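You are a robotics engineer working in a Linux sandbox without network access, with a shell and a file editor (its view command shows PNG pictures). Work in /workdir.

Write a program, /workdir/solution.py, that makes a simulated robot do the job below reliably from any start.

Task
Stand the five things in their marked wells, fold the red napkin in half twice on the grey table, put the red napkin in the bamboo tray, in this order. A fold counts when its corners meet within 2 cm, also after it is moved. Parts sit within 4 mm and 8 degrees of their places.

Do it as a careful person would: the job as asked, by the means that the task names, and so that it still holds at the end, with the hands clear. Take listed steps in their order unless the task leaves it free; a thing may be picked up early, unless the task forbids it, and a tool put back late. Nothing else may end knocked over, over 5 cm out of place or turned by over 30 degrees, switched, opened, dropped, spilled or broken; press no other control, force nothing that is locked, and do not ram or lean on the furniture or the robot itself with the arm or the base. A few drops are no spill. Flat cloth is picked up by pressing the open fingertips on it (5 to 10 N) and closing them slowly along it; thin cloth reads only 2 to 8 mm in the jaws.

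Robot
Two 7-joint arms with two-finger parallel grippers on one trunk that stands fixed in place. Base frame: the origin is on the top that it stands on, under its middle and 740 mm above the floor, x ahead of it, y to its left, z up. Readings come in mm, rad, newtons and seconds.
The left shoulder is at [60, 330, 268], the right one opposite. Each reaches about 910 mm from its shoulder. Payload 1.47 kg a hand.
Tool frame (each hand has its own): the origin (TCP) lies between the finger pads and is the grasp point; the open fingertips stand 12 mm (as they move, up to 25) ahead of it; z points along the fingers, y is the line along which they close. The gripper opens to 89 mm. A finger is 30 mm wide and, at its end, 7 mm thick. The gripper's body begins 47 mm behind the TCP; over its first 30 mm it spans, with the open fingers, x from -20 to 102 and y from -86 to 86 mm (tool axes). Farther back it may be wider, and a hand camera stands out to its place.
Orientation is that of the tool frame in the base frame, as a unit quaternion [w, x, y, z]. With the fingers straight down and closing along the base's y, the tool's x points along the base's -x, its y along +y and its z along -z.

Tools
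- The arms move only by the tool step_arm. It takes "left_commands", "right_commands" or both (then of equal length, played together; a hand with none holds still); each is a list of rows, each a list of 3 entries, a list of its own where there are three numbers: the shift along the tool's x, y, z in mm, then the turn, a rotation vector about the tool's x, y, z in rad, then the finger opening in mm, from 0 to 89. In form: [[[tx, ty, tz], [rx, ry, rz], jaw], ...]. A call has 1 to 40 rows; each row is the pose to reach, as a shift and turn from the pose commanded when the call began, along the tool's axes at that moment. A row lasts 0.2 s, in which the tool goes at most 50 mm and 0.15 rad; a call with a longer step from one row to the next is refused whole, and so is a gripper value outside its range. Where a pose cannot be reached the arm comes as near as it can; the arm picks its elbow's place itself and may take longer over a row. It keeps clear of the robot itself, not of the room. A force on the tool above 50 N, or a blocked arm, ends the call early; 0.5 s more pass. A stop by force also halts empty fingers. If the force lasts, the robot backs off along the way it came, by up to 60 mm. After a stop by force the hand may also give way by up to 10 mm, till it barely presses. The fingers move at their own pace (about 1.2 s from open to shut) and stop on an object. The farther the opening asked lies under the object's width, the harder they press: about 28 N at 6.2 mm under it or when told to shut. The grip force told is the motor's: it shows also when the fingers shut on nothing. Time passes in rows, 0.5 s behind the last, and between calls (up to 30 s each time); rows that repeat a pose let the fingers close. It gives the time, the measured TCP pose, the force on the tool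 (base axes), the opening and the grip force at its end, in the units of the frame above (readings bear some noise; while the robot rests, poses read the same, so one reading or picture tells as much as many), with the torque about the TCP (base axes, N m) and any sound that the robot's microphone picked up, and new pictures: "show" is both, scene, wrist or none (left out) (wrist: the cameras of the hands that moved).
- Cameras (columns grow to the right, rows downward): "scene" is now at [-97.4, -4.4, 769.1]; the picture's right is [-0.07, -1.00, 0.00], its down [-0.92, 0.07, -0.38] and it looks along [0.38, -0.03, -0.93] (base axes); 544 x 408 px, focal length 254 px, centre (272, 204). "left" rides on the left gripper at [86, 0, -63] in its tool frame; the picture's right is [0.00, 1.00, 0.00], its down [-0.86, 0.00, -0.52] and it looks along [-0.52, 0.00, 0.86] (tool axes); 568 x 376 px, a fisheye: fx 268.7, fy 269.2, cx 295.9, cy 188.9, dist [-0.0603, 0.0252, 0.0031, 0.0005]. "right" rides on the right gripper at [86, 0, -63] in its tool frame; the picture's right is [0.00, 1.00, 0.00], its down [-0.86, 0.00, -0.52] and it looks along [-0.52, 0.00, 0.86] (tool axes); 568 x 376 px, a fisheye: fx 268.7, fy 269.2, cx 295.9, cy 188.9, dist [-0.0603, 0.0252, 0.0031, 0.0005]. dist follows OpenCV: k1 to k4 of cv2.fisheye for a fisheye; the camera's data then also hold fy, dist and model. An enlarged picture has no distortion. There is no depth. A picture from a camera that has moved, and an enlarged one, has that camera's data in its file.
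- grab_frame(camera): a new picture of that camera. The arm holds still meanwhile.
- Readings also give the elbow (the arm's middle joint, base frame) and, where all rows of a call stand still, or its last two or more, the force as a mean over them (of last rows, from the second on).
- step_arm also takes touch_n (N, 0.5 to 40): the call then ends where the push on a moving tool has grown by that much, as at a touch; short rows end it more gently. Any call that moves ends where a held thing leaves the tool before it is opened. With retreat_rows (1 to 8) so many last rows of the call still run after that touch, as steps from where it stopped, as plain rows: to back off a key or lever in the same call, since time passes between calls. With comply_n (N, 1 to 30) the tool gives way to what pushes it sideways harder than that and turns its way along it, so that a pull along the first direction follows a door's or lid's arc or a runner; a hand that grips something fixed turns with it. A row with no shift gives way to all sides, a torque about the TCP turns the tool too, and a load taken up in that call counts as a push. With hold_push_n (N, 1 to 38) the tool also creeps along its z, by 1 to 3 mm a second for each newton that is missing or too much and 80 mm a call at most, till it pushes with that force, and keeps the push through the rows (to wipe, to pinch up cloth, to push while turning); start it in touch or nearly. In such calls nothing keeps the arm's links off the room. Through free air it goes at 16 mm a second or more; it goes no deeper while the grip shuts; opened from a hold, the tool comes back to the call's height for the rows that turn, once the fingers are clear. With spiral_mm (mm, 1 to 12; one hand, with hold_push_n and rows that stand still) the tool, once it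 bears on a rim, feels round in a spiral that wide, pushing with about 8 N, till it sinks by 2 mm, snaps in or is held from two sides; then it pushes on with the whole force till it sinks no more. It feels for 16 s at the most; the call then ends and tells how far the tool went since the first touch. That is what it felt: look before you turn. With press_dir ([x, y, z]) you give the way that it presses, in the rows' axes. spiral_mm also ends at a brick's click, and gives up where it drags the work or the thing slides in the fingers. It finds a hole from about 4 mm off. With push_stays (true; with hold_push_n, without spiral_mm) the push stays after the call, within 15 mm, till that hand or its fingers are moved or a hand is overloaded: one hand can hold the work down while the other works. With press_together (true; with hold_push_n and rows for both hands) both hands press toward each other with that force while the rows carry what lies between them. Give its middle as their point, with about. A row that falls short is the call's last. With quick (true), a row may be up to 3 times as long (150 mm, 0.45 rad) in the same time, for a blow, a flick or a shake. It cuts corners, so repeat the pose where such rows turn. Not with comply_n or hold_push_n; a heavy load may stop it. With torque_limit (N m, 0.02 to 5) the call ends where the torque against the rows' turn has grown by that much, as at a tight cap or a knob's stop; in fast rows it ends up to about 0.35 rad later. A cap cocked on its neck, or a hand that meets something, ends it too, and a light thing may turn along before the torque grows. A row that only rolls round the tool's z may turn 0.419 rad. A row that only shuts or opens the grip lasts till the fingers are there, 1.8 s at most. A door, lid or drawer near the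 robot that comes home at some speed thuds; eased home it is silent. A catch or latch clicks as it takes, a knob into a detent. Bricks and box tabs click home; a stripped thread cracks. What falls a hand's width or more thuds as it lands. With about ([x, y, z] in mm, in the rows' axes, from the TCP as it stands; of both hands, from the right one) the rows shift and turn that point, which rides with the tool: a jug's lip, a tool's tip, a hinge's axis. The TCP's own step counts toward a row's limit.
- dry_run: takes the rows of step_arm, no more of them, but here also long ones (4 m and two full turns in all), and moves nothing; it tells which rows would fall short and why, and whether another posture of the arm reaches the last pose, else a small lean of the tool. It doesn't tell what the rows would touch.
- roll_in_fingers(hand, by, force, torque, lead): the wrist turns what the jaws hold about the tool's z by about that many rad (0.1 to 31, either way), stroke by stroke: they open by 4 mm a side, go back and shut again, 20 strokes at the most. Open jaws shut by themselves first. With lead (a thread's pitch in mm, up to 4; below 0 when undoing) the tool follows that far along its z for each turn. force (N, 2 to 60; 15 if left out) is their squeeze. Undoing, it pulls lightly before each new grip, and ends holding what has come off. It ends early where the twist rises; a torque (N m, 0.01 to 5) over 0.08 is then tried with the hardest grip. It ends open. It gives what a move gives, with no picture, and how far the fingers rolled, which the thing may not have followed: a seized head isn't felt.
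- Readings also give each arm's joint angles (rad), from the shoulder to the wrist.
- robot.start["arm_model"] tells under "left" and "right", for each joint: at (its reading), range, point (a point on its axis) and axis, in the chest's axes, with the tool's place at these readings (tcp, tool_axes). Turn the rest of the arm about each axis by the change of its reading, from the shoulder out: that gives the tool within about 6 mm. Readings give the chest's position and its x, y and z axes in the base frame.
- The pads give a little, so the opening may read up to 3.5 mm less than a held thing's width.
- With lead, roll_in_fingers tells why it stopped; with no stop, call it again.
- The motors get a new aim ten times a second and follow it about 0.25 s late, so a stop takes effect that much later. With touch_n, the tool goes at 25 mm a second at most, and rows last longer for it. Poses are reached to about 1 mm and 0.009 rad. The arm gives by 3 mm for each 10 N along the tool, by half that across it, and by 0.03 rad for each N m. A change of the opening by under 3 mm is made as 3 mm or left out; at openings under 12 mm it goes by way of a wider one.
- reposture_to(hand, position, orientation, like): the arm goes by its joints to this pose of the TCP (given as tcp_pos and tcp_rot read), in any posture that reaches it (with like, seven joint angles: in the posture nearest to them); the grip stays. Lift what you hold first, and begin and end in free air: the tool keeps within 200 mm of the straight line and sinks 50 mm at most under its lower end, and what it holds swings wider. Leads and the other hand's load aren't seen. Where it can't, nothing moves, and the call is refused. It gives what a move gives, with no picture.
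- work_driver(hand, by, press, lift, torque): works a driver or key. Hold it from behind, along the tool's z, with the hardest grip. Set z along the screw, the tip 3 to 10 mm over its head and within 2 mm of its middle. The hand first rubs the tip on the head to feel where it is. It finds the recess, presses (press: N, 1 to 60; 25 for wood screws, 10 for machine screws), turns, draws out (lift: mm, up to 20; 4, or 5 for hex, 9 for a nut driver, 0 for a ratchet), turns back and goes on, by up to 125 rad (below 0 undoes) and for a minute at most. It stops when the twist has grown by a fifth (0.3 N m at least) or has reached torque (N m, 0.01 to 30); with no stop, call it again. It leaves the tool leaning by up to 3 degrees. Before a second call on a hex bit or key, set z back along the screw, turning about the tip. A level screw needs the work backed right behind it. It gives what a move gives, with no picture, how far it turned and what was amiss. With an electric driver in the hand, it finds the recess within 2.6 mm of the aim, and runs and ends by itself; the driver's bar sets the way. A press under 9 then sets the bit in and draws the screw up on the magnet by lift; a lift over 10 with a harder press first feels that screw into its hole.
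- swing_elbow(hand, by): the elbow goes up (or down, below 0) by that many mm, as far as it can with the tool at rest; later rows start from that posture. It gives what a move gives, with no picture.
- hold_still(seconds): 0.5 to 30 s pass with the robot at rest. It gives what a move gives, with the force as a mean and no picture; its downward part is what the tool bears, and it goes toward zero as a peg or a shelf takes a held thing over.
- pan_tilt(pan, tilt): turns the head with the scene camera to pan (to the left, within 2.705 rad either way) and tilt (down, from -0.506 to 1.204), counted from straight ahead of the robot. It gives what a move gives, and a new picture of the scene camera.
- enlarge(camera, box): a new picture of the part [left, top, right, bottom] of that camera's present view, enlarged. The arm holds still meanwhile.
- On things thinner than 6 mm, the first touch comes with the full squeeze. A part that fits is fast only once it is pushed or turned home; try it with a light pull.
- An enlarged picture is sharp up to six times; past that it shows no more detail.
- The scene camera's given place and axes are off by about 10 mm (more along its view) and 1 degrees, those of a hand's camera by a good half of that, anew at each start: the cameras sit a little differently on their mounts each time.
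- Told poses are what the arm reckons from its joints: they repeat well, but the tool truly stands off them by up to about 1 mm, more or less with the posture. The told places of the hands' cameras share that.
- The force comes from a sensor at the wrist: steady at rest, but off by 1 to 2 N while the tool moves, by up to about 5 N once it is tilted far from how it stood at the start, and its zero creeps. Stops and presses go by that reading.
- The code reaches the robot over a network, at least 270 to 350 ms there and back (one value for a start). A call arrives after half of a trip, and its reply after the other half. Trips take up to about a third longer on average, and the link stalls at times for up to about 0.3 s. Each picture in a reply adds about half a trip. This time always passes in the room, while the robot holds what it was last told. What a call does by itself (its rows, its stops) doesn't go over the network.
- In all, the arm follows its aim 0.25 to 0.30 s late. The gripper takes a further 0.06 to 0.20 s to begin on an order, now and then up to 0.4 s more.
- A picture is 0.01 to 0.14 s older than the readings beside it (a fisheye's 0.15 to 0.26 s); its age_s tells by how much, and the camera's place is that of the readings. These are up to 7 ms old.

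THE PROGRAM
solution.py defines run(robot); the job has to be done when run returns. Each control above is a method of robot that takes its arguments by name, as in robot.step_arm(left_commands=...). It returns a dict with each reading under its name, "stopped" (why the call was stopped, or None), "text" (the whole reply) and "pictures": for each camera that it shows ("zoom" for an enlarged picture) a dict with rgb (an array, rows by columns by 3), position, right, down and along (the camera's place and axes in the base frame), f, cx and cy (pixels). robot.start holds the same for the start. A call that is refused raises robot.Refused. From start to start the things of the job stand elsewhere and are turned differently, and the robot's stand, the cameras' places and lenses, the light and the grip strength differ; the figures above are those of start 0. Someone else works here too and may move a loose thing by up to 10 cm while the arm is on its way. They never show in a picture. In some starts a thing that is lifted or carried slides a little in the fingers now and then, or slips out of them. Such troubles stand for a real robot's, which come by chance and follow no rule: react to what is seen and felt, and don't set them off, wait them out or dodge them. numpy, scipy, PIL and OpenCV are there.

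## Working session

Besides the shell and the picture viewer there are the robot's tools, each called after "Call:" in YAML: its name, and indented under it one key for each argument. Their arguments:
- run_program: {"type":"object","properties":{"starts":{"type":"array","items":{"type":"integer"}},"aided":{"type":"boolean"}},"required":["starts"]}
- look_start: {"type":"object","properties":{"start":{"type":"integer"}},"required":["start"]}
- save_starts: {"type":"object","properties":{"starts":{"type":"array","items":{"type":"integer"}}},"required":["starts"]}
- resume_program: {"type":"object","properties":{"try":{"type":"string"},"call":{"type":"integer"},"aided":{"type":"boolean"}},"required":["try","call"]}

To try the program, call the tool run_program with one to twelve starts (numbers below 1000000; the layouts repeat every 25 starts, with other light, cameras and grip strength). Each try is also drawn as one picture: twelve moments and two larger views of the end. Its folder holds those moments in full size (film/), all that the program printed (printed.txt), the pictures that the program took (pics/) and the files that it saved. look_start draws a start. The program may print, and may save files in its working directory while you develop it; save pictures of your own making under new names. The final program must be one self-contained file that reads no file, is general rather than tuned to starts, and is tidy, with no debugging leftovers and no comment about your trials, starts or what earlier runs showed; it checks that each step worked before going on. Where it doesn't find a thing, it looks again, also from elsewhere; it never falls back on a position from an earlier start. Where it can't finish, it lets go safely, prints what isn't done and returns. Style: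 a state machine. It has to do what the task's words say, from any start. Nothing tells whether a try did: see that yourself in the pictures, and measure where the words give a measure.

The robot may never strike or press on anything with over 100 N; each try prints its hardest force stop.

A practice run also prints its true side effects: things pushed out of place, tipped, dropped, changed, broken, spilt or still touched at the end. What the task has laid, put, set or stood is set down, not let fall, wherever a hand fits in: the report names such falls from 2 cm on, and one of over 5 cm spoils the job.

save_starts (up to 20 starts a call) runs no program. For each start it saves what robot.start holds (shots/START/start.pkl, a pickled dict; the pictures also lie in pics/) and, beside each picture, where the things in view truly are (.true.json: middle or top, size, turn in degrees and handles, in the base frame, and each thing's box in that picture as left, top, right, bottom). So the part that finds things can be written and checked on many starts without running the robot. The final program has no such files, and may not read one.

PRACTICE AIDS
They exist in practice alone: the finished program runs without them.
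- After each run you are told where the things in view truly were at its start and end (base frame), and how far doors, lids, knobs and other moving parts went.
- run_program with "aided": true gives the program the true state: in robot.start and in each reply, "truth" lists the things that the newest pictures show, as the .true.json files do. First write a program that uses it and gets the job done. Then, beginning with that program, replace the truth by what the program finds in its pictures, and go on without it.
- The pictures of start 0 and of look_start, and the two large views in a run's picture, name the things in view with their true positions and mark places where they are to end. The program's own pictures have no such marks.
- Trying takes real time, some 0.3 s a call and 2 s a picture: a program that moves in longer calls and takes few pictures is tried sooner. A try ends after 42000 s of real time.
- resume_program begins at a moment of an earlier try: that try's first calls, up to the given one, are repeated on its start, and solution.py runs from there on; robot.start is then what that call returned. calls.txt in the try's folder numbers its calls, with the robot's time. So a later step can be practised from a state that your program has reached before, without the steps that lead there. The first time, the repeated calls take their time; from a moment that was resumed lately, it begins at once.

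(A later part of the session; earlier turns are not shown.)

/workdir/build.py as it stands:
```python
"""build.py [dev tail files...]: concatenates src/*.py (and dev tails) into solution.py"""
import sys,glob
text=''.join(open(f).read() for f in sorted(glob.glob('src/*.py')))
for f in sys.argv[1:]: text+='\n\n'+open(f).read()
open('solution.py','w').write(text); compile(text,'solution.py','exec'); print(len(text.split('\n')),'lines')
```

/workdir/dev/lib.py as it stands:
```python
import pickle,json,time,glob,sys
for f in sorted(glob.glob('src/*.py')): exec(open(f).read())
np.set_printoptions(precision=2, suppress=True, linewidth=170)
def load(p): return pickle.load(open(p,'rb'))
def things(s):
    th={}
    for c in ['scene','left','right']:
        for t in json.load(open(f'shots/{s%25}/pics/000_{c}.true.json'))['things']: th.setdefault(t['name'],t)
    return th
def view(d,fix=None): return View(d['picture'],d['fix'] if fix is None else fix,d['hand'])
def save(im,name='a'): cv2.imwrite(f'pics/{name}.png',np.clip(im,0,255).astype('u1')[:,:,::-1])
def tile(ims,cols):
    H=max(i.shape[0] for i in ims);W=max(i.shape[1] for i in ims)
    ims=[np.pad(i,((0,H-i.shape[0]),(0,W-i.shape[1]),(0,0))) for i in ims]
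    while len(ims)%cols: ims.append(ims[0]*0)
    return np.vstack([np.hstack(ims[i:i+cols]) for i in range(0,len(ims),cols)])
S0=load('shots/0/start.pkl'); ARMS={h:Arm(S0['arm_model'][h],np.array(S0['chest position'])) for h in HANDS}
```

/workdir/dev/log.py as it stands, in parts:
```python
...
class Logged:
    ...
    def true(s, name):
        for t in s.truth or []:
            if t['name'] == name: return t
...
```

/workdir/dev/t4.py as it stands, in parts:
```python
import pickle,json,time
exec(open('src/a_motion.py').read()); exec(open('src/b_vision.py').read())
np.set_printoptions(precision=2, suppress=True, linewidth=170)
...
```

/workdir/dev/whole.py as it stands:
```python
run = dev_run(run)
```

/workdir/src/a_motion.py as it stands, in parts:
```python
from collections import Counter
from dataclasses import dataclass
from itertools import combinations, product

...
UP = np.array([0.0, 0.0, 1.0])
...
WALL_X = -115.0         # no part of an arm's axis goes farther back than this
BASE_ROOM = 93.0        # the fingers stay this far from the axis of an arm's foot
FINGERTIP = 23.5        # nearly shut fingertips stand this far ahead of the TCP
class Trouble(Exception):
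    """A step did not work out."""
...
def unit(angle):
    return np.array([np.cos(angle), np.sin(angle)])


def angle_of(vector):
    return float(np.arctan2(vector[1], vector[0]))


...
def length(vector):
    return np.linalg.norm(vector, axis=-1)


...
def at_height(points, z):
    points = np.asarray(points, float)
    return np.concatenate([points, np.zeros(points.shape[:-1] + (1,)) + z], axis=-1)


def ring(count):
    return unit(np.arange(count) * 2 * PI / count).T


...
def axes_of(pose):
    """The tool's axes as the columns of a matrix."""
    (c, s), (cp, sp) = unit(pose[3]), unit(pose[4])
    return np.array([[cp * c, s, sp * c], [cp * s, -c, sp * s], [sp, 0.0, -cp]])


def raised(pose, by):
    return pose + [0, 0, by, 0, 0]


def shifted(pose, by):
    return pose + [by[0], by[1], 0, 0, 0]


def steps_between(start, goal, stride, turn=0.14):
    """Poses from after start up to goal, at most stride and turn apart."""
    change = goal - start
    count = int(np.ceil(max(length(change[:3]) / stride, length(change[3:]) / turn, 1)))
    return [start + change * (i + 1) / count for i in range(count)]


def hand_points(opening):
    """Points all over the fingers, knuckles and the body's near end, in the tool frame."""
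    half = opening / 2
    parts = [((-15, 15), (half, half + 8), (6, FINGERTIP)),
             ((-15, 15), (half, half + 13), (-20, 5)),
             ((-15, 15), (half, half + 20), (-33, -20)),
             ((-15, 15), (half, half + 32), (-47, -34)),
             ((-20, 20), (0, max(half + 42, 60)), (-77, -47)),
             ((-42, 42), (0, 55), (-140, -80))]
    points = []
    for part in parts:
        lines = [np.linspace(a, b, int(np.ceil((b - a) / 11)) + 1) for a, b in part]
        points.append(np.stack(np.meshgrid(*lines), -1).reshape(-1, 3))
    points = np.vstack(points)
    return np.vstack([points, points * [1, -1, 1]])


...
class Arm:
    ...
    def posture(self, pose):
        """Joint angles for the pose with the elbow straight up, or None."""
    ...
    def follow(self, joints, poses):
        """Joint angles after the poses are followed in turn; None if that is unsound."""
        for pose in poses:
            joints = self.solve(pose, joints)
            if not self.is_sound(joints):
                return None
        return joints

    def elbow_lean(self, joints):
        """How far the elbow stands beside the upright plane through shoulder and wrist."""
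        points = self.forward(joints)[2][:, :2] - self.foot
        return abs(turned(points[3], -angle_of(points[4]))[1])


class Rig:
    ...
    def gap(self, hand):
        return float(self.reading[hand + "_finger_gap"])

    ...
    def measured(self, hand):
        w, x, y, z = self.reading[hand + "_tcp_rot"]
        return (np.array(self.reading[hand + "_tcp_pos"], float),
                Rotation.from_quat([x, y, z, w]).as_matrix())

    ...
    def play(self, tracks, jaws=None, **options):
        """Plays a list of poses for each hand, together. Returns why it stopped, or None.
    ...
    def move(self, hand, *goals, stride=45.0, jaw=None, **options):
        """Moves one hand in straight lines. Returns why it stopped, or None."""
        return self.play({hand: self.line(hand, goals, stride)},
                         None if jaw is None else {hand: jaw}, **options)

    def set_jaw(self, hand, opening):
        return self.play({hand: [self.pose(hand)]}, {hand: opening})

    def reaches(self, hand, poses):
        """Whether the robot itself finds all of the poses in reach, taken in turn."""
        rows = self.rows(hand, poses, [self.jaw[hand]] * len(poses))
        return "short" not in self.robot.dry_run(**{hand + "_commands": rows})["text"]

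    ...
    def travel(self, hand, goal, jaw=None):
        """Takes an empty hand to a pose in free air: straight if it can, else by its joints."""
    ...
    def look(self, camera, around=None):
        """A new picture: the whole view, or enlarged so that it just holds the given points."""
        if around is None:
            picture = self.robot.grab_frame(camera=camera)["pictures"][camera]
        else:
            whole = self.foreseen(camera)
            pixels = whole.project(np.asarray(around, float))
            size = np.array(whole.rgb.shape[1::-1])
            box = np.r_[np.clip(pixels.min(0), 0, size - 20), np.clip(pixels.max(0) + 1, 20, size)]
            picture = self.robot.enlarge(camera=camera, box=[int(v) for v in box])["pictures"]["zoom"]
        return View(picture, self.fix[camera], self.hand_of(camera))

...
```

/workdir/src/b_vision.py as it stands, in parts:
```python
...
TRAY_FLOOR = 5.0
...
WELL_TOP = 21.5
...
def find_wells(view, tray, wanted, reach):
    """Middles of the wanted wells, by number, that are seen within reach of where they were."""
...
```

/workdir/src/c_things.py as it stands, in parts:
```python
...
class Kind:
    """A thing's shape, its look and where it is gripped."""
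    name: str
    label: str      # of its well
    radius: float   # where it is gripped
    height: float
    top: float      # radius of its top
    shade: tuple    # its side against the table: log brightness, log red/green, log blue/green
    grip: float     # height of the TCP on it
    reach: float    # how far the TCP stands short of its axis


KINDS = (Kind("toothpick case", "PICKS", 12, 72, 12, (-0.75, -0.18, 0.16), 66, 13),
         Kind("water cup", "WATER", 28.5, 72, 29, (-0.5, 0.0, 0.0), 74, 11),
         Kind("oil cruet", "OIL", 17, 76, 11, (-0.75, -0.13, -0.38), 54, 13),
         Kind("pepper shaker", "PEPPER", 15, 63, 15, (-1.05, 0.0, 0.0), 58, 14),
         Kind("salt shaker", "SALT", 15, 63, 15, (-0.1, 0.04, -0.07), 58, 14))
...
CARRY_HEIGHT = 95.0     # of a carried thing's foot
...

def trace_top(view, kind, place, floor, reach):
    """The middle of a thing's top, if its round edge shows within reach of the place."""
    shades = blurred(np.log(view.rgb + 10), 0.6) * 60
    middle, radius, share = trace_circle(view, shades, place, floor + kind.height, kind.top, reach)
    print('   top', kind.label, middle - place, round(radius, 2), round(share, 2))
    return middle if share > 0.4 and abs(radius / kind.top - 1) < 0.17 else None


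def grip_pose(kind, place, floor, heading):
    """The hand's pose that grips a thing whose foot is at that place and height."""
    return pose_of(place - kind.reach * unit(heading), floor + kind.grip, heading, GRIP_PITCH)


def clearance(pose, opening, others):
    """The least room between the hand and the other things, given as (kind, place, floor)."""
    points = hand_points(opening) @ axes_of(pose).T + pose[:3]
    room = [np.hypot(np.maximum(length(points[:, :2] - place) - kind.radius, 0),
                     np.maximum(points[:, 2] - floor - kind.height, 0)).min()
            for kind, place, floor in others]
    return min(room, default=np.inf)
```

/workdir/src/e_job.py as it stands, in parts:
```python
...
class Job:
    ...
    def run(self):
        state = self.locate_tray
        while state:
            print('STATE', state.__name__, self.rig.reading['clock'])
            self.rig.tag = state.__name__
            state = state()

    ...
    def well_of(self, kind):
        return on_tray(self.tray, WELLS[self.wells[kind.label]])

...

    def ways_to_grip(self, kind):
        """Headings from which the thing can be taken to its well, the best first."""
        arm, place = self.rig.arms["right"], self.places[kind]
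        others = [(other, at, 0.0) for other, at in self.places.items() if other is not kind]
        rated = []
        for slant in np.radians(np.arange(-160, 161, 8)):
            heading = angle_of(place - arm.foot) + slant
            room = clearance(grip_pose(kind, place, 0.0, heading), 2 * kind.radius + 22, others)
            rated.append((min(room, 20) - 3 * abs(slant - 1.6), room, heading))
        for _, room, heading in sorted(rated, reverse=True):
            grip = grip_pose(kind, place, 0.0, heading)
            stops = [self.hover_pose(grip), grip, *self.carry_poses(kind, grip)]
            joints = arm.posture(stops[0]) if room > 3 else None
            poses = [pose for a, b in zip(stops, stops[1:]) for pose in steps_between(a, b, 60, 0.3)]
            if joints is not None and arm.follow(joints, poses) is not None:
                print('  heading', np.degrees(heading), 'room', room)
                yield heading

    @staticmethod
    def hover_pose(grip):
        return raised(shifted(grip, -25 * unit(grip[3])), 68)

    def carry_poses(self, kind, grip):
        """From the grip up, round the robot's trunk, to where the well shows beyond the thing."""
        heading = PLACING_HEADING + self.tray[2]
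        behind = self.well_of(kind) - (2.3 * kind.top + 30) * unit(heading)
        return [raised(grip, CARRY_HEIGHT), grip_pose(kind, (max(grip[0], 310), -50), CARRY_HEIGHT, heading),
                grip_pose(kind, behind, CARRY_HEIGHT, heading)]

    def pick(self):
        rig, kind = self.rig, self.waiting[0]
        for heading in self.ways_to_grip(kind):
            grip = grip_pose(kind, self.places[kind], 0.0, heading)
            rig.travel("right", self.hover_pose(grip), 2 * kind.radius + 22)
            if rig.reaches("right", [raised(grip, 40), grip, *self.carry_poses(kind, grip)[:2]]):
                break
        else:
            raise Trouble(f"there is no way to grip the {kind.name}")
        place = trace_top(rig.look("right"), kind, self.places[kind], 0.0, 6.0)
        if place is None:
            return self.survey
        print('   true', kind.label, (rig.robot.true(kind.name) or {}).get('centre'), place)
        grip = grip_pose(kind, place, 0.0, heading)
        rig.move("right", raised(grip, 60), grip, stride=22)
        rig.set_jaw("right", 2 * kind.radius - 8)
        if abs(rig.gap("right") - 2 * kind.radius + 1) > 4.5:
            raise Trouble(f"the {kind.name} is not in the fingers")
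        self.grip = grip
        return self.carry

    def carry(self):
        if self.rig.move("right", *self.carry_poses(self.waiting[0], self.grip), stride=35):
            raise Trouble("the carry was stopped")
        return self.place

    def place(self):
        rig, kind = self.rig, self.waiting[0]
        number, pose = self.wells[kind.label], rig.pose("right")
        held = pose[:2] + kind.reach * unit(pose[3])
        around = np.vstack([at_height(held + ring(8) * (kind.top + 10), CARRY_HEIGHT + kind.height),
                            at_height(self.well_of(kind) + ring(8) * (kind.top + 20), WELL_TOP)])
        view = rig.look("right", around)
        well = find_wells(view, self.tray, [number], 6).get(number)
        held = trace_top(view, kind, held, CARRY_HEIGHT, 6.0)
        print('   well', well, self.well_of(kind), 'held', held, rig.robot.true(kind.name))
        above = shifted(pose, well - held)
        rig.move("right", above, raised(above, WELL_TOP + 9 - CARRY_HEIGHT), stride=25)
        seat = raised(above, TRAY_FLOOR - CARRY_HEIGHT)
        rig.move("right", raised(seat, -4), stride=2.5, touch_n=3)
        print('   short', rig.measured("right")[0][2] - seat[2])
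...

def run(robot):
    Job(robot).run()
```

```bash
cd /workdir && python3 - <<'E'
p='src/a_motion.py'; s=open(p).read()
s=s.replace("from dataclasses import dataclass\n","from dataclasses import dataclass, replace\n")
s=s.replace("BASE_ROOM = 93.0        # the fingers stay this far from the axis of an arm's foot","FOOT_ROOM = 74.0        # the hand stays this far from the axis of an arm's foot")
s=s.replace('''        """A new picture: the whole view, or enlarged so that it just holds the given points."""
''','''        """A new picture at rest: the whole view, or enlarged so that it just holds the points."""
        self.reading = self.robot.hold_still(seconds=0.5)
''')
open(p,'w').write(s)
p='src/c_things.py'; s=open(p).read()
s=s.replace('12, 72, 12, (','12, 72, 12.3, (').replace('28.5, 72, 29, (','28.5, 72, 29.2, (').replace('17, 76, 11, (','17, 76, 12.4, (').replace('15, 63, 15, (','15, 63, 14.2, (')
s=s.replace('''def trace_top(view, kind, place, floor, reach):''','''def trace_top(view, kind, place, floor, reach, mask=None):''').replace("kind.top, reach)","kind.top, reach,\n                                         mask=mask)")
open(p,'w').write(s)
p='src/e_job.py'; s=open(p).read()
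a=s.index('    def ways_to_grip'); b=s.index('    @staticmethod\n    def hover_pose')
s=s[:a]+'''    def ways_to_grip(self, kind):
        """Grips by which the thing can be taken to its well, the best first: (hold, heading)."""
        arm, place = self.rig.arms["right"], self.places[kind]
        others = [(other, at, 0.0) for other, at in self.places.items() if other is not kind]
        rated = []
        for slant, shy in product(np.radians(np.arange(-160, 161, 8)), (0, 4, 8)):
            hold, heading = replace(kind, reach=kind.reach + shy), angle_of(place - arm.foot) + slant
            grip = grip_pose(hold, place, 0.0, heading)
            room = clearance(grip, kind.opening, others)
            if room > 3 and arm.foot_room(grip, kind.opening) > FOOT_ROOM:
                rated.append((min(room, 20) - 3 * abs(slant - 1.6) - 2 * shy, hold, heading, grip))
        for _, hold, heading, grip in sorted(rated, key=lambda way: -way[0]):
            stops = [self.hover_pose(grip), grip, *self.carry_poses(hold, grip)]
            joints = arm.posture(stops[0])
            poses = [pose for a, b in zip(stops, stops[1:]) for pose in steps_between(a, b, 60, 0.3)]
            if joints is not None and arm.follow(joints, poses) is not None:
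                print('  heading', np.degrees(heading), 'rating', _, hold.reach)
                yield hold, heading

'''+s[b:]
a=s.index('    def pick(self)'); b=s.index('def run(robot)')
s=s[:a]+'''    def pick(self):
        rig, kind = self.rig, self.waiting[0]
        for hold, heading in islice(self.ways_to_grip(kind), 12):
            grip = grip_pose(hold, self.places[kind], 0.0, heading)
            try:
                rig.travel("right", self.hover_pose(grip), kind.opening)
            except Trouble:
                continue
            if rig.reaches("right", [raised(grip, 40), grip, *self.carry_poses(hold, grip)[:2]]):
                break
        else:
            raise Trouble(f"there is no way to grip the {kind.name}")
        place = trace_top(rig.look("right"), kind, self.places[kind], 0.0, 6.0)
        if place is None:
            return self.survey
        print('   true', kind.label, (rig.robot.true(kind.name) or {}).get('centre'), place)
        grip = grip_pose(hold, place, 0.0, heading)
        rig.move("right", raised(grip, 60), grip, stride=22)
        rig.set_jaw("right", 2 * kind.radius - 8)
        if abs(rig.gap("right") - 2 * kind.radius + 1) > 4.5:
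            raise Trouble(f"the {kind.name} is not in the fingers")
        self.held, self.grip = hold, grip
        return self.carry

    def carry(self):
        if self.rig.move("right", *self.carry_poses(self.held, self.grip), stride=35):
            self.rig.look("right"), self.rig.look("scene")
            raise Trouble("the carry was stopped")
        return self.place

    def place(self):
        rig, kind = self.rig, self.held
        number, pose = self.wells[kind.label], rig.pose("right")
        held = pose[:2] + kind.reach * unit(pose[3])
        around = np.vstack([at_height(held + ring(8) * (kind.top + 10), CARRY_HEIGHT + kind.height),
                            at_height(self.well_of(kind) + ring(8) * (kind.top + 20), WELL_TOP)])
        view = rig.look("right", around)
        well = find_wells(view, self.tray, [number], 6).get(number)
        held = trace_top(view, kind, held, CARRY_HEIGHT, 6.0, np.ones(view.rgb.shape[:2], np.float32))
        print('   well', well, self.well_of(kind), 'held', held, (rig.robot.true(kind.name) or {}).get('centre'), (rig.robot.true(kind.name) or {}).get('tilt'))
        above = shifted(pose, well - held)
        rig.move("right", above, raised(above, WELL_TOP + 9 - CARRY_HEIGHT), stride=25)
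        seat = raised(above, TRAY_FLOOR - CARRY_HEIGHT)
        rig.move("right", raised(seat, -4), stride=2.5, touch_n=3)
        print('   short', rig.measured("right")[0][2] - seat[2])
        if rig.measured("right")[0][2] > seat[2] + 6:
            pose = rig.pose("right")
            rig.play({"right": [pose] * 3}, hold_push_n=8, spiral_mm=4,
                     press_dir=(axes_of(pose).T @ -UP).tolist())
            print('   short', rig.measured("right")[0][2] - seat[2])
        rig.set_jaw("right", 2 * kind.radius + 12)
        rig.move("right", raised(above, 0), stride=25)
        self.waiting.pop(0)
        return self.survey if self.waiting else None


'''+s[b:]
open(p,'w').write(s)
p='src/a_motion.py'; s=open(p).read()
s=s.replace("combinations, product","combinations, islice, product")
s=s.replace('''    def elbow_lean(self''','''    def foot_room(self, pose, opening):
        """How near the hand comes to the axis of its own arm's foot."""
        return length((hand_points(opening) @ axes_of(pose).T + pose[:3])[:, :2] - self.foot).min()

    def elbow_lean(self''')
s=s.replace("def hand_points(opening):","@lru_cache\ndef hand_points(opening):").replace("from itertools","from functools import lru_cache\nfrom itertools")
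open(p,'w').write(s)
p='src/c_things.py'; s=open(p).read()
s=s.replace('''short of its axis
''','''short of its axis

    @property
    def opening(self):
        return 2 * self.radius + 18
''')
open(p,'w').write(s)
E
cat > dev/show.sh <<'E'
#!/bin/bash
# show.sh RUN [grep pattern to drop]
for d in runs/$1_start*; do echo "== $d"; grep -v "^STATE\|^{\|^  File\|^    [a-z~ ]${2:+\\|$2}" $d/log.txt | cut -c1-${W:-150}; done
E
chmod +x dev/show.sh; python3 build.py dev/log.py dev/whole.py
```

```text
866 lines
```

Call:
run_program:
  starts: [0,5,14,22,8,23]
  aided: true

```text
start 0: the program ran to its end; ended at 173 s after 92 calls; force stops 0; side effects: none; picture: runs/014_start0/film.png
truly, at the start (base frame, mm): salt shaker middle [89.0, -233.0, 32.0], turned -155.0 degrees; pepper shaker middle [356.0, -372.0, 32.0], turned -31.0 degrees; oil cruet middle [430.0, -299.0, 38.0], turned -31.0 degrees; toothpick case middle [225.0, -190.0, 36.0], turned 85.0 degrees; water cup middle [337.0, -213.0, 36.0], turned -119.0 degrees; red napkin middle [321.0, -45.0, 18.0], its own corners [[302.0, -93.0, 1.0], [224.0, -34.0, 17.0], [289.0, 75.0, 1.0], [430.0, -140.0, 3.0]], 32% lying open; grey table top [153.0, -15.0, 0.0], turned -90.0 degrees; taste tray top [341.0, 270.0, 5.0], turned 90.0 degrees; hand grip middle [285.0, -560.0, 6.0], turned 90.0 degrees; bamboo tray middle [301.0, 270.0, 10.0], turned 90.0 degrees; seed catcher middle [285.0, -655.0, 10.0], turned 90.0 degrees; cap nut middle [195.0, -555.0, 9.0], turned -90.0 degrees
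truly, at the end (base frame, mm): salt shaker middle [89.0, -233.0, 32.0], turned -155.0 degrees; pepper shaker middle [188.0, 216.0, 37.0], turned 9.0 degrees; oil cruet middle [189.0, 263.0, 43.0], turned -28.0 degrees; toothpick case middle [187.0, 308.0, 41.0], turned 60.0 degrees; water cup middle [187.0, 359.0, 41.0], turned -110.0 degrees; red napkin middle [321.0, -45.0, 18.0], its own corners [[302.0, -93.0, 1.0], [224.0, -34.0, 17.0], [289.0, 75.0, 1.0], [430.0, -140.0, 3.0]], 32% lying open; grey table top [153.0, -15.0, 0.0], turned -90.0 degrees; taste tray top [340.0, 270.0, 5.0], turned 90.0 degrees; red mailer left inner wall middle [345.0, 624.0, 2.0], turned to 0.0 degrees (shut 90.0, open 0.0); red mailer left wall top middle [345.0, 657.0, 2.0], turned to 0.0 degrees (shut 90.0, open 0.0); red mailer left outer wall middle [345.0, 691.0, 2.0], turned to -0.0 degrees (shut 90.0, open 0.0); red mailer left front ear middle [426.0, 702.0, 2.0], turned to -0.0 degrees (shut 90.0, open 0.0); sea salt tin middle [301.0, 525.0, 9.0], turned 176.0 degrees; red mailer left back ear middle [263.0, 702.0, 2.0], turned to 0.0 degrees (shut 90.0, open 0.0); hand grip middle [285.0, -560.0, 6.0], turned 90.0 degrees; red mailer middle [345.0, 810.0, 2.0], turned 90.0 degrees
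truly, parts that move: red mailer left inner wall turns from 90 (shut) to 0 (open) degrees: 0 at the start, 0 to 0 on the way, 0 at the end; red mailer left front ear turns from 90 (shut) to 0 (open) degrees: -0 at the start, -0 to -0 on the way, -0 at the end; red mailer left lid wing turns from 90 (shut) to 0 (open) degrees: 0 at the start, 0 to 0 on the way, 0 at the end; red mailer back wall turns from 90 (shut) to 0 (open) degrees: -0 at the start, -0 to -0 on the way, -0 at the end; red mailer lid turns from 90 (shut) to 0 (open) degrees: -0 at the start, -0 to -0 on the way, -0 at the end; red mailer tuck flap turns from 90 (shut) to 0 (open) degrees: -0 at the start, -0 to -0 on the way, -0 at the end; red mailer left wall top turns from 90 (shut) to 0 (open) degrees: 0 at the start, 0 to 0 on the way, 0 at the end; red mailer left outer wall turns from 90 (shut) to 0 (open) degrees: -0 at the start, -0 to -0 on the way, -0 at the end

start 5: the program ran to its end; ended at 198 s after 106 calls; force stops 0; side effects: none; picture: runs/014_start5/film.png
truly, at the start (base frame, mm): salt shaker middle [387.0, -272.0, 32.0], turned 15.0 degrees; pepper shaker middle [179.0, -304.0, 32.0], turned 64.0 degrees; oil cruet middle [314.0, -231.0, 38.0], turned -174.0 degrees; toothpick case middle [444.0, -383.0, 36.0], turned 26.0 degrees; water cup middle [285.0, -350.0, 36.0], turned -155.0 degrees; red napkin middle [240.0, -18.0, 18.0], its own corners [[216.0, -39.0, 1.0], [161.0, 62.0, 30.0], [245.0, 92.0, 1.0], [302.0, -74.0, 1.0]], 28% lying open; grey table top [154.0, 35.0, 0.0], turned -90.0 degrees; taste tray top [340.0, 320.0, 5.0], turned 90.0 degrees; hand grip middle [286.0, -510.0, 6.0], turned 90.0 degrees; cap nut middle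 [196.0, -505.0, 9.0], turned -90.0 degrees; bamboo tray middle [300.0, 320.0, 10.0], turned 90.0 degrees; seed catcher middle [285.0, -605.0, 10.0], turned 90.0 degrees; washer middle [86.0, -501.0, 17.0], turned 90.0 degrees; crossbar middle [206.0, -635.0, 9.0], turned 90.0 degrees
truly, at the end (base frame, mm): salt shaker middle [188.0, 220.0, 37.0], turned 35.0 degrees; pepper shaker middle [187.0, 266.0, 37.0], turned 65.0 degrees; oil cruet middle [187.0, 314.0, 43.0], turned -134.0 degrees; toothpick case middle [187.0, 359.0, 41.0], turned 63.0 degrees; water cup middle [187.0, 410.0, 41.0], turned -121.0 degrees; red napkin middle [240.0, -18.0, 18.0], its own corners [[216.0, -39.0, 1.0], [161.0, 62.0, 30.0], [245.0, 92.0, 1.0], [302.0, -74.0, 1.0]], 28% lying open; grey table top [154.0, 35.0, 0.0], turned -90.0 degrees; taste tray top [340.0, 320.0, 5.0], turned 90.0 degrees; bamboo tray middle [300.0, 320.0, 10.0], turned 90.0 degrees; red mailer left inner wall middle [344.0, 674.0, 2.0], turned to 0.0 degrees (shut 90.0, open 0.0); sea salt tin middle [301.0, 575.0, 9.0], turned 176.0 degrees; red mailer left wall top middle [344.0, 707.0, 2.0], turned to 0.0 degrees (shut 90.0, open 0.0); red mailer left outer wall middle [344.0, 741.0, 2.0], turned to -0.0 degrees (shut 90.0, open 0.0); red mailer left front ear middle [426.0, 752.0, 2.0], turned to -0.0 degrees (shut 90.0, open 0.0); red mailer left back ear middle [263.0, 752.0, 2.0], turned to 0.0 degrees (shut 90.0, open 0.0); red mailer middle [344.0, 860.0, 2.0], turned 90.0 degrees
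truly, parts that move: red mailer left inner wall turns from 90 (shut) to 0 (open) degrees: 0 at the start, 0 to 0 on the way, 0 at the end; red mailer left outer wall turns from 90 (shut) to 0 (open) degrees: -0 at the start, -0 to -0 on the way, -0 at the end; red mailer left front ear turns from 90 (shut) to 0 (open) degrees: -0 at the start, -0 to -0 on the way, -0 at the end; red mailer left lid wing turns from 90 (shut) to 0 (open) degrees: 0 at the start, 0 to 0 on the way, 0 at the end; red mailer lid turns from 90 (shut) to 0 (open) degrees: -0 at the start, -0 to -0 on the way, -0 at the end; red mailer tuck flap turns from 90 (shut) to 0 (open) degrees: -0 at the start, -0 to -0 on the way, -0 at the end; red mailer left wall top turns from 90 (shut) to 0 (open) degrees: 0 at the start, 0 to 0 on the way, 0 at the end; red mailer left back ear turns from 90 (shut) to 0 (open) degrees: 0 at the start, 0 to 0 on the way, 0 at the end

start 14: the program ran to its end; ended at 204 s after 105 calls; force stops 0; side effects: none; picture: runs/014_start14/film.png
truly, at the start (base frame, mm): salt shaker middle [227.0, -360.0, 32.0], turned -15.0 degrees; pepper shaker middle [329.0, -342.0, 32.0], turned -91.0 degrees; oil cruet middle [410.0, -435.0, 38.0], turned 173.0 degrees; toothpick case middle [338.0, -393.0, 36.0], turned 178.0 degrees; water cup middle [231.0, -272.0, 36.0], turned -147.0 degrees; red napkin middle [250.0, -139.0, 19.0], its own corners [[218.0, -178.0, 1.0], [135.0, -112.0, 23.0], [194.0, -50.0, 1.0], [373.0, -195.0, 1.0]], 32% lying open; grey table top [153.0, -65.0, 0.0], turned -90.0 degrees; taste tray top [341.0, 220.0, 5.0], turned 90.0 degrees; hand grip middle [285.0, -610.0, 6.0], turned 90.0 degrees; cap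 nut middle [195.0, -605.0, 9.0], turned -90.0 degrees; seed catcher middle [285.0, -705.0, 10.0], turned 90.0 degrees; crossbar middle [205.0, -735.0, 9.0], turned 90.0 degrees; juice cup middle [285.0, -795.0, 20.0], turned 90.0 degrees; washer middle [85.0, -601.0, 17.0], turned 90.0 degrees; star nut middle [148.0, -725.0, 9.0], turned -90.0 degrees; press spindle middle [85.0, -700.0, 49.0], turned 90.0 degrees
truly, at the end (base frame, mm): salt shaker middle [187.0, 120.0, 37.0], turned 27.0 degrees; pepper shaker middle [188.0, 166.0, 37.0], turned -55.0 degrees; oil cruet middle [187.0, 214.0, 43.0], turned -139.0 degrees; toothpick case middle [187.0, 259.0, 41.0], turned -139.0 degrees; water cup middle [187.0, 310.0, 41.0], turned -133.0 degrees; red napkin middle [250.0, -139.0, 19.0], its own corners [[218.0, -178.0, 1.0], [135.0, -112.0, 23.0], [194.0, -50.0, 1.0], [373.0, -195.0, 1.0]], 32% lying open; grey table top [153.0, -65.0, 0.0], turned -90.0 degrees; taste tray top [340.0, 220.0, 5.0], turned 90.0 degrees; bamboo tray middle [300.0, 220.0, 10.0], turned 90.0 degrees; red mailer left outer wall middle [345.0, 641.0, 2.0], turned to -0.0 degrees (shut 90.0, open 0.0); red mailer left wall top middle [345.0, 607.0, 2.0], turned to 0.0 degrees (shut 90.0, open 0.0); red mailer left front ear middle [426.0, 652.0, 2.0], turned to -0.0 degrees (shut 90.0, open 0.0); red mailer left inner wall middle [345.0, 574.0, 2.0], turned to 0.0 degrees (shut 90.0, open 0.0); red mailer left back ear middle [263.0, 652.0, 2.0], turned to 0.0 degrees (shut 90.0, open 0.0); red mailer middle [345.0, 760.0, 2.0], turned 90.0 degrees; red mailer front wall middle [427.0, 760.0, 2.0], turned to 0.0 degrees (shut 90.0, open 0.0)
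truly, parts that move: red mailer left outer wall turns from 90 (shut) to 0 (open) degrees: -0 at the start, -0 to -0 on the way, -0 at the end; red mailer left wall top turns from 90 (shut) to 0 (open) degrees: 0 at the start, 0 to 0 on the way, 0 at the end; red mailer left front ear turns from 90 (shut) to 0 (open) degrees: -0 at the start, -0 to -0 on the way, -0 at the end; red mailer left inner wall turns from 90 (shut) to 0 (open) degrees: 0 at the start, 0 to 0 on the way, 0 at the end; red mailer left back ear turns from 90 (shut) to 0 (open) degrees: 0 at the start, 0 to 0 on the way, 0 at the end; red mailer front wall turns from 90 (shut) to 0 (open) degrees: 0 at the start, 0 to 0 on the way, 0 at the end; red mailer back wall turns from 90 (shut) to 0 (open) degrees: -0 at the start, -0 to -0 on the way, -0 at the end

start 22: the program ran to its end; ended at 224 s after 118 calls; force stops 0; side effects: none; picture: runs/014_start22/film.png
truly, at the start (base frame, mm): salt shaker middle [382.0, -375.0, 32.0], turned 167.0 degrees; pepper shaker middle [157.0, -276.0, 32.0], turned -29.0 degrees; oil cruet middle [449.0, -217.0, 38.0], turned -58.0 degrees; toothpick case middle [206.0, -353.0, 36.0], turned -6.0 degrees; water cup middle [317.0, -279.0, 36.0], turned -120.0 degrees; red napkin middle [314.0, -10.0, 18.0], its own corners [[270.0, -63.0, 5.0], [202.0, -6.0, 20.0], [284.0, 93.0, 1.0], [478.0, -70.0, 2.0]], 38% lying open; grey table top [153.0, -15.0, 0.0], turned -90.0 degrees; taste tray top [340.0, 270.0, 5.0], turned 90.0 degrees; spacer tube middle [85.0, -705.0, 53.0], turned 90.0 degrees; crossbar middle [205.0, -685.0, 9.0], turned 90.0 degrees; juice cup middle [285.0, -745.0, 20.0], turned 90.0 degrees; seed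 catcher middle [285.0, -655.0, 10.0], turned 90.0 degrees; press spindle middle [85.0, -650.0, 49.0], turned 90.0 degrees; spacer tube middle [85.0, -755.0, 53.0], turned 90.0 degrees; star nut middle [148.0, -675.0, 9.0], turned -90.0 degrees; star nut middle [148.0, -750.0, 9.0], turned -90.0 degrees
truly, at the end (base frame, mm): salt shaker middle [189.0, 161.0, 37.0], turned -153.0 degrees; pepper shaker middle [186.0, 217.0, 42.0], turned -73.0 degrees; oil cruet middle [188.0, 257.0, 43.0], turned -43.0 degrees; toothpick case middle [187.0, 301.0, 41.0], turned 38.0 degrees; water cup middle [186.0, 353.0, 41.0], turned -95.0 degrees; red napkin middle [314.0, -10.0, 18.0], its own corners [[270.0, -63.0, 5.0], [202.0, -6.0, 20.0], [284.0, 93.0, 1.0], [478.0, -70.0, 2.0]], 38% lying open; grey table top [153.0, -15.0, 0.0], turned -90.0 degrees; taste tray top [340.0, 264.0, 5.0], turned 91.0 degrees; bamboo tray middle [300.0, 263.0, 10.0], turned 91.0 degrees; red mailer left inner wall middle [344.0, 624.0, 2.0], turned to 0.0 degrees (shut 90.0, open 0.0); red mailer left wall top middle [344.0, 657.0, 2.0], turned to 0.0 degrees (shut 90.0, open 0.0); red mailer left outer wall middle [344.0, 691.0, 2.0], turned to -0.0 degrees (shut 90.0, open 0.0); red mailer left front ear middle [426.0, 702.0, 2.0], turned to -0.0 degrees (shut 90.0, open 0.0); sea salt tin middle [300.0, 525.0, 9.0], turned 176.0 degrees; red mailer left back ear middle [263.0, 702.0, 2.0], turned to 0.0 degrees (shut 90.0, open 0.0); red mailer middle [344.0, 810.0, 2.0], turned 90.0 degrees
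truly, parts that move: red mailer left inner wall turns from 90 (shut) to 0 (open) degrees: 0 at the start, 0 to 0 on the way, 0 at the end; red mailer left wall top turns from 90 (shut) to 0 (open) degrees: 0 at the start, 0 to 0 on the way, 0 at the end; red mailer left outer wall turns from 90 (shut) to 0 (open) degrees: -0 at the start, -0 to -0 on the way, -0 at the end; red mailer left front ear turns from 90 (shut) to 0 (open) degrees: -0 at the start, -0 to -0 on the way, -0 at the end; red mailer front wall turns from 90 (shut) to 0 (open) degrees: 0 at the start, 0 to 0 on the way, 0 at the end; red mailer lid turns from 90 (shut) to 0 (open) degrees: -0 at the start, -0 to -0 on the way, -0 at the end; red mailer left back ear turns from 90 (shut) to 0 (open) degrees: 0 at the start, 0 to 0 on the way, 0 at the end

start 8: the program ran to its end; ended at 223 s after 111 calls; force stops 0; side effects: none; picture: runs/014_start8/film.png
truly, at the start (base frame, mm): salt shaker middle [255.0, -314.0, 32.0], turned -114.0 degrees; pepper shaker middle [393.0, -235.0, 32.0], turned 30.0 degrees; oil cruet middle [312.0, -353.0, 38.0], turned 17.0 degrees; toothpick case middle [306.0, -231.0, 36.0], turned 55.0 degrees; water cup middle [155.0, -264.0, 36.0], turned 50.0 degrees; red napkin middle [236.0, -56.0, 18.0], its own corners [[212.0, -80.0, 1.0], [140.0, -20.0, 19.0], [221.0, 57.0, 1.0], [342.0, -143.0, 1.0]], 31% lying open; grey table top [153.0, -15.0, 0.0], turned -90.0 degrees; taste tray top [341.0, 270.0, 5.0], turned 90.0 degrees; bamboo tray middle [301.0, 270.0, 10.0], turned 90.0 degrees; hand grip middle [285.0, -560.0, 6.0], turned 90.0 degrees; cap nut middle [195.0, -555.0, 9.0], turned -90.0 degrees
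truly, at the end (base frame, mm): salt shaker middle [183.0, 171.0, 37.0], turned -88.0 degrees; pepper shaker middle [184.0, 218.0, 37.0], turned 45.0 degrees; oil cruet middle [187.0, 265.0, 43.0], turned 40.0 degrees; toothpick case middle [190.0, 311.0, 41.0], turned 21.0 degrees; water cup middle [192.0, 361.0, 41.0], turned -8.0 degrees; red napkin middle [236.0, -56.0, 18.0], its own corners [[212.0, -80.0, 1.0], [140.0, -20.0, 19.0], [221.0, 57.0, 1.0], [342.0, -143.0, 1.0]], 31% lying open; grey table top [153.0, -15.0, 0.0], turned -90.0 degrees; taste tray top [339.0, 264.0, 5.0], turned 87.0 degrees; bamboo tray middle [299.0, 266.0, 10.0], turned 87.0 degrees; red mailer left inner wall middle [345.0, 624.0, 2.0], turned to 0.0 degrees (shut 90.0, open 0.0); red mailer left wall top middle [345.0, 657.0, 2.0], turned to 0.0 degrees (shut 90.0, open 0.0); red mailer left outer wall middle [345.0, 691.0, 2.0], turned to -0.0 degrees (shut 90.0, open 0.0); red mailer left front ear middle [426.0, 702.0, 2.0], turned to -0.0 degrees (shut 90.0, open 0.0); sea salt tin middle [301.0, 525.0, 9.0], turned 176.0 degrees; red mailer left back ear middle [263.0, 702.0, 2.0], turned to 0.0 degrees (shut 90.0, open 0.0); red mailer middle [345.0, 810.0, 2.0], turned 90.0 degrees
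truly, parts that move: red mailer left inner wall turns from 90 (shut) to 0 (open) degrees: 0 at the start, 0 to 0 on the way, 0 at the end; red mailer left front ear turns from 90 (shut) to 0 (open) degrees: -0 at the start, -0 to -0 on the way, -0 at the end; red mailer left lid wing turns from 90 (shut) to 0 (open) degrees: 0 at the start, 0 to 0 on the way, 0 at the end; red mailer back wall turns from 90 (shut) to 0 (open) degrees: -0 at the start, -0 to -0 on the way, -0 at the end; red mailer lid turns from 90 (shut) to 0 (open) degrees: -0 at the start, -0 to -0 on the way, -0 at the end; red mailer right outer wall turns from 90 (shut) to 0 (open) degrees: -0 at the start, -0 to -0 on the way, -0 at the end; red mailer right back ear turns from 90 (shut) to 0 (open) degrees: 0 at the start, 0 to 0 on the way, 0 at the end; red mailer left wall top turns from 90 (shut) to 0 (open) degrees: 0 at the start, 0 to 0 on the way, 0 at the end

start 23: the program ran to its end; ended at 81 s after 42 calls; force stops 0; side effects: none; picture: runs/014_start23/film.png
truly, at the start (base frame, mm): salt shaker middle [388.0, -197.0, 32.0], turned -1.0 degrees; pepper shaker middle [444.0, -192.0, 32.0], turned -49.0 degrees; oil cruet middle [370.0, -269.0, 38.0], turned 144.0 degrees; toothpick case middle [215.0, -290.0, 36.0], turned -39.0 degrees; water cup middle [330.0, -355.0, 36.0], turned 57.0 degrees; red napkin middle [315.0, -28.0, 17.0], its own corners [[278.0, -77.0, 9.0], [198.0, -43.0, 15.0], [246.0, 83.0, 1.0], [485.0, -54.0, 1.0]], 38% lying open; grey table top [154.0, 35.0, 0.0], turned -90.0 degrees; taste tray top [341.0, 320.0, 5.0], turned 90.0 degrees; hand grip middle [285.0, -510.0, 6.0], turned 90.0 degrees; bamboo tray middle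 [301.0, 320.0, 10.0], turned 90.0 degrees; cap nut middle [195.0, -505.0, 9.0], turned -90.0 degrees; seed catcher middle [285.0, -605.0, 10.0], turned 90.0 degrees; crossbar middle [205.0, -635.0, 9.0], turned 90.0 degrees
truly, at the end (base frame, mm): salt shaker middle [388.0, -197.0, 32.0], turned -1.0 degrees; pepper shaker middle [444.0, -192.0, 32.0], turned -49.0 degrees; oil cruet middle [370.0, -269.0, 38.0], turned 144.0 degrees; toothpick case middle [188.0, 358.0, 41.0], turned -23.0 degrees; water cup middle [330.0, -355.0, 36.0], turned 57.0 degrees; red napkin middle [315.0, -28.0, 17.0], its own corners [[278.0, -77.0, 9.0], [198.0, -43.0, 15.0], [246.0, 83.0, 1.0], [485.0, -54.0, 1.0]], 38% lying open; grey table top [154.0, 35.0, 0.0], turned -90.0 degrees; taste tray top [341.0, 320.0, 5.0], turned 90.0 degrees; red mailer left inner wall middle [345.0, 674.0, 2.0], turned to 0.0 degrees (shut 90.0, open 0.0); sea salt tin middle [301.0, 575.0, 9.0], turned 176.0 degrees; red mailer left wall top middle [345.0, 707.0, 2.0], turned to 0.0 degrees (shut 90.0, open 0.0); red mailer left outer wall middle [345.0, 741.0, 2.0], turned to -0.0 degrees (shut 90.0, open 0.0); red mailer left front ear middle [426.0, 752.0, 2.0], turned to -0.0 degrees (shut 90.0, open 0.0); red mailer middle [345.0, 860.0, 2.0], turned 90.0 degrees; red mailer front wall middle [427.0, 860.0, 2.0], turned to 0.0 degrees (shut 90.0, open 0.0); red mailer lid middle [180.0, 860.0, 2.0], turned to -0.0 degrees (shut 90.0, open 0.0)
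truly, parts that move: red mailer left inner wall turns from 90 (shut) to 0 (open) degrees: 0 at the start, 0 to 0 on the way, 0 at the end; red mailer left wall top turns from 90 (shut) to 0 (open) degrees: 0 at the start, 0 to 0 on the way, 0 at the end; red mailer left outer wall turns from 90 (shut) to 0 (open) degrees: -0 at the start, -0 to -0 on the way, -0 at the end; red mailer left front ear turns from 90 (shut) to 0 (open) degrees: -0 at the start, -0 to -0 on the way, -0 at the end; red mailer front wall turns from 90 (shut) to 0 (open) degrees: 0 at the start, 0 to 0 on the way, 0 at the end; red mailer left back ear turns from 90 (shut) to 0 (open) degrees: 0 at the start, 0 to 0 on the way, 0 at the end; red mailer left lid wing turns from 90 (shut) to 0 (open) degrees: 0 at the start, 0 to 0 on the way, 0 at the end; red mailer lid turns from 90 (shut) to 0 (open) degrees: -0 at the start, -0 to -0 on the way, -0 at the end
```

```bash
cd /workdir && dev/show.sh 014 '^\[0\|true\|heading'
```

```text
== runs/014_start0
   top PICKS [4.78 0.18] 12.29 0.99
   top PICKS [1.88 0.7 ] 12.52 0.94
   well [190.46 307.94] [189.67 307.69] held [219.96 257.49] [217.0, 258.0, 131.0] 0
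   short 0.09999999999999432
   top WATER [2.2  3.12] 29.15 0.83
   top WATER [ 1.93 -0.33] 29.8 0.94
   well [190.16 358.35] [189.18 358.69] held [238.45 273.52] [236.0, 275.0, 131.0] 0
   short -0.7999999999999972
   top OIL [ 1.02 -1.8 ] 12.45 1.0
   top OIL [0.34 0.19] 12.14 0.97
   well [190.12 262.39] [190.11 262.69] held [218.97 211.78] [217.0, 213.0, 131.0] 0
   short 3.0
   top PEPPER [0.84 0.59] 13.57 1.0
   top PEPPER [ 0.79 -0.24] 13.58 1.0
   well [190.09 214.44] [190.58 214.7 ] held [221.9  159.74] [220.0, 161.0, 127.0] 0
   short -1.1000000000000014
Traceback (most recent call last):
<run_path>.Trouble: there is no way to grip the salt shaker
== runs/014_start14
   top PICKS [ 0.41 -0.4 ] 12.45 0.99
   top PICKS [ 2.1  -0.09] 12.29 0.94
   well [189.84 257.96] [188.62 257.88] held [219.37 207.02] [217.0, 208.0, 131.0] 1
   short 0.0
   top WATER [1.83 3.6 ] 29.13 0.74
   top WATER [ 1.71 -1.09] 29.51 0.96
   well [188.52 308.42] [187.87 308.87] held [237.34 223.17] [235.0, 224.0, 131.0] 0
   short -0.7000000000000028
   top OIL [ 0.1  -0.39] 12.4 0.99
   top OIL [-0.62  1.73] 12.19 0.83
   well [188.97 212.59] [189.27 212.88] held [217.42 163.65] [215.0, 165.0, 132.0] 0
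   short 1.1000000000000014
   top PEPPER [ 2.27 -0.1 ] 13.48 1.0
   top PEPPER [0.42 0.21] 13.25 0.78
   well [188.75 164.45] [189.97 164.89] held [221.19 110.53] [220.0, 112.0, 126.0] 1
   short 0.3999999999999986
   top SALT [0.96 1.65] 15.18 0.99
   top SALT [0.85 0.11] 15.01 0.79
   well [189.11 118.53] [190.64 118.89] held [222.29  64.43] [220.0, 66.0, 126.0] 0
   short 0.10000000000000142
== runs/014_start22
[1, 2, 3, 4] [301.17 268.87   0.01] [ 2.73  6.9  14.83] [-0.33  0.07 -0.06] 0.1742149193645405
   top PICKS [3.31 4.33] 12.44 1.0
   top PICKS [ 2.15 -0.73] 12.4 0.89
   well [189.29 307.04] [188.2  306.92] held [219.15 255.52] [217.0, 257.0, 131.0] 0
   short -0.5999999999999943
   top WATER [1.35 2.04] 28.96 0.76
   top WATER [ 1.74 -2.07] 29.66 0.92
   well [189.2  358.28] [187.29 357.92] held [237.05 271.38] [234.0, 273.0, 131.0] 1
   short 0.4000000000000057
   top OIL [ 3.68 -2.51] 12.56 1.0
   top OIL [ 1.08 -0.03] 12.52 0.97
   well [188.08 261.79] [188.99 261.93] held [218.99 211.03] [217.0, 213.0, 133.0] 0
   short -0.20000000000000284
   top PEPPER [3.21 4.23] 14.12 0.85
   top PEPPER [-0.17  2.79] 13.05 0.83
   well [188.12 213.83] [189.84 213.94] held [220.64 162.26] [220.0, 162.0, 122.0] 4
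   short 17.599999999999994
   short 13.099999999999994
   top SALT [-0.52 -1.37] 15.17 1.0
   top SALT [1.96 0.44] 14.96 0.97
   well [190.15 160.03] [190.65 167.95] held [223.58 113.91] [222.0, 115.0, 126.0] 0
   short -1.8999999999999986
== runs/014_start23
   top PICKS [5.77 1.89] 12.39 1.0
   top PICKS [ 1.83 -0.59] 12.48 0.93
   well [190.23 356.88] [189.26 357.18] held [219.71 305.81] [217.0, 307.0, 132.0] 1
   short 0.0
   top WATER [0.26 1.54] 28.39 0.47
Traceback (most recent call last):
<run_path>.Trouble: the water cup is not in the fingers
== runs/014_start5
   top PICKS [ 0.11 -0.82] 12.25 1.0
   top PICKS [ 1.23 -0.22] 12.26 0.9
   well [187.91 357.48] [188.7  359.01] held [217.18 307.25] [216.0, 308.0, 131.0] 0
   short -0.7000000000000028
   top WATER [ 1.38 -1.06] 28.97 0.78
   top WATER [ 1.19 -0.73] 29.64 0.99
   well [188.08 408.6 ] [189.35 410.  ] held [235.96 323.38] [235.0, 324.0, 132.0] 0
   short -2.0
   top OIL [ 1.56 -2.71] 12.37 1.0
   top OIL [ 0.3  -0.05] 12.28 0.99
   well [187.75 312.63] [188.12 314.01] held [215.78 262.23] [215.0, 263.0, 133.0] 0
   short 0.20000000000000284
   top PEPPER [ 0.76 -1.25] 14.02 0.74
   top PEPPER [ 1.35 -1.23] 13.34 1.0
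   well [187.45 264.79] [187.51 266.01] held [218.15 209.39] [218.0, 210.0, 127.0] 0
   short -0.6000000000000014
   top SALT [-0.85 -0.12] 15.21 1.0
   top SALT [-0.27  0.65] 14.43 0.88
   well [187.44 219.06] [186.92 220.02] held [215.95 165.27] [216.0, 165.0, 128.0] 0
   short -2.0
== runs/014_start8
   top PICKS [ 2.97 -0.37] 12.31 1.0
   top PICKS [ 0.75 -0.53] 12.23 0.94
   well [189.05 307.73] [188.41 308.27] held [217.58 256.85] [217.0, 258.0, 130.0] 0
   short 1.2000000000000028
   top WATER [0.79 2.19] 28.73 0.62
   top WATER [ 0.93 -0.89] 29.21 0.94
   well [189.21 358.72] [187.88 359.27] held [236.2  273.55] [235.0, 275.0, 130.0] 1
   short 1.4000000000000057
   top OIL [ 0.95 -1.15] 12.43 1.0
   top OIL [ 1.67 -0.86] 12.0 0.96
   well [188.86 262.73] [188.87 263.28] held [219.07 211.33] [218.0, 213.0, 130.0] 1
   short 15.200000000000003
   short 2.6000000000000014
   top PEPPER [ 1.82 -2.94] 13.5 1.0
   top PEPPER [ 1.58 -0.54] 13.34 1.0
   well [185.61 216.88] [189.36 215.28] held [221.49 160.03] [220.0, 161.0, 126.0] 0
   short 0.29999999999999716
   top SALT [-0.34 -0.37] 15.15 1.0
   top SALT [0.15 0.74] 14.76 0.74
   well [183.22 170.58] [189.83 169.28] held [220.54 115.32] [220.0, 116.0, 126.0] 0
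   short 0.20000000000000284
```

```bash
cd /workdir && tail -7 runs/014_start23/calls.log | cut -c1-220; grep -A2 spiral runs/014_start8/calls.log runs/014_start22/calls.log | cut -c1-420; tail -3 runs/014_start0/calls.log | cut -c1-300; tail -12 runs/014_start0/log.txt | head -4; grep -B7 spiral runs/014_start22/calls.log | cut -c1-200
python3 - <<'E'
exec(open('dev/lib.py').read())
ims=[]
V=load(f'runs/014_start23/views.pkl'); ims+=[view(d).rgb for d in V[-3:]]
V=load(f'runs/014_start22/views.pkl'); ims+=[cv2.resize(view(d).rgb,(376,376)) for d in V if d['tag']=='place'][3:4]
V=load(f'runs/014_start8/views.pkl'); ims+=[cv2.resize(view(d).rgb,(376,376)) for d in V if d['tag']=='place'][2:4]
save(np.vstack([np.hstack(ims[:3]),np.pad(np.hstack(ims[3:]),((0,0),(0,568*3-376*3),(0,0)))]))
E
```

```text
36 grab_frame {'camera': 'right'} real 194
37 step_arm {'right_commands': 15} real 214 t=74.7 |r [83.8, -30.7, 140.7] F[0.6, 0.1, -0.9] gap 74.8 gf 0.0 None
38 dry_run {'right_commands': 4} real 216
39 hold_still {'seconds': 0.5} real 219 t=76.4  None
40 grab_frame {'camera': 'right'} real 221
41 step_arm {'right_commands': 5} real 227 t=78.8 |r [59.1, -28.9, 72.8] F[0.7, -0.4, -1.1] gap 74.8 gf 0.1 None
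42 step_arm {'right_commands': 1} real 235 t=81.2 |r [58.1, -28.8, 73.1] F[0.3, 0.2, -1.0] gap 48.8 gf 0.0 None
runs/014_start8/calls.log:70 step_arm {'right_commands': 3, 'hold_push_n': 8, 'spiral_mm': 4, 'press_dir': [-0.7167512089389328, 0.0, 0.6973289786640007]} real 579 t=146.8 |r [193.6, 252.9, 61.6] F[-1.6, -1.1, 8.4] gap 33.6 gf 21.4 None
runs/014_start8/calls.log-      > the right tool went since the first touch: [-0.4, 0.0, -0.5]
runs/014_start8/calls.log-71 step_arm {'right_commands': 1} real 589 t=148.9 |r [194.5, 250.8, 56.5] F[-0.2, 0.1, 0.3] gap 45.6 gf 0.1 None
--
runs/014_start22/calls.log:97 step_arm {'right_commands': 3, 'hold_push_n': 8, 'spiral_mm': 4, 'press_dir': [-0.7180957074685302, 0.0, 0.6959443619394233]} real 654 t=185.5 |r [196.1, 194.0, 76.1] F[-1.5, 0.9, 4.7] gap 29.7 gf 23.9 None
runs/014_start22/calls.log-      > the right tool went since the first touch: [-3.4, 1.5, -4.4]
runs/014_start22/calls.log-98 step_arm {'right_commands': 1} real 662 t=187.0 |r [197.3, 192.3, 73.0] F[0.0, 0.5, -0.3] gap 41.6 gf 0.1 None
90 step_arm {'right_commands': 6} real 567 t=171.2 |r [439.2, -539.4, 258.7] F[0.1, -0.3, -0.4] gap 88.4 gf 0.0 None
91 hold_still {'seconds': 0.5} real 570 t=172.5  None
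92 grab_frame {'camera': 'right'} real 572
Traceback (most recent call last):
  File "solution.py", line 859, in run
    try: main(Logged(robot))
         ~~~~^^^^^^^^^^^^^^^
91 step_arm {'right_commands': 1} real 533 t=157.7 |r [179.7, -285.2, 58.1] F[0.3, 0.3, -0.1] gap 29.7 gf 24.2 None
92 step_arm {'right_commands': 18} real 546 t=162.2 |r [232.0, 140.1, 152.5] F[0.1, 0.4, -0.8] gap 29.0 gf 24.2 None
93 hold_still {'seconds': 0.5} real 550 t=163.5  None
94 enlarge {'camera': 'right', 'box': [211, 134, 356, 294]} real 552
95 step_arm {'right_commands': 6} real 560 t=166.1 |r [199.1, 191.4, 88.6] F[-0.1, 0.6, -0.5] gap 29.0 gf 23.7 None
96 step_arm {'right_commands': 12, 'touch_n': 3} real 567 t=168.0 |r [199.6, 192.2, 80.6] F[0.3, 0.5, -0.1] gap 29.0 gf 24.1 stopped in row 5 (right hand): the force on the tool changed by as much as 
      > stopped in row 5 (right hand): the force on the tool changed by as much as was asked; the commanded pose now lies on the row's line, as far along as the tool got
97 step_arm {'right_commands': 3, 'hold_push_n': 8, 'spiral_mm': 4, 'press_dir': [-0.7180957074685302, 0.0, 0.6959443619394233]} real 654 t=185.5 |r [196.1, 194.0, 76.1] F[-1.5, 0.9, 4.7] gap 29.7 gf 
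```

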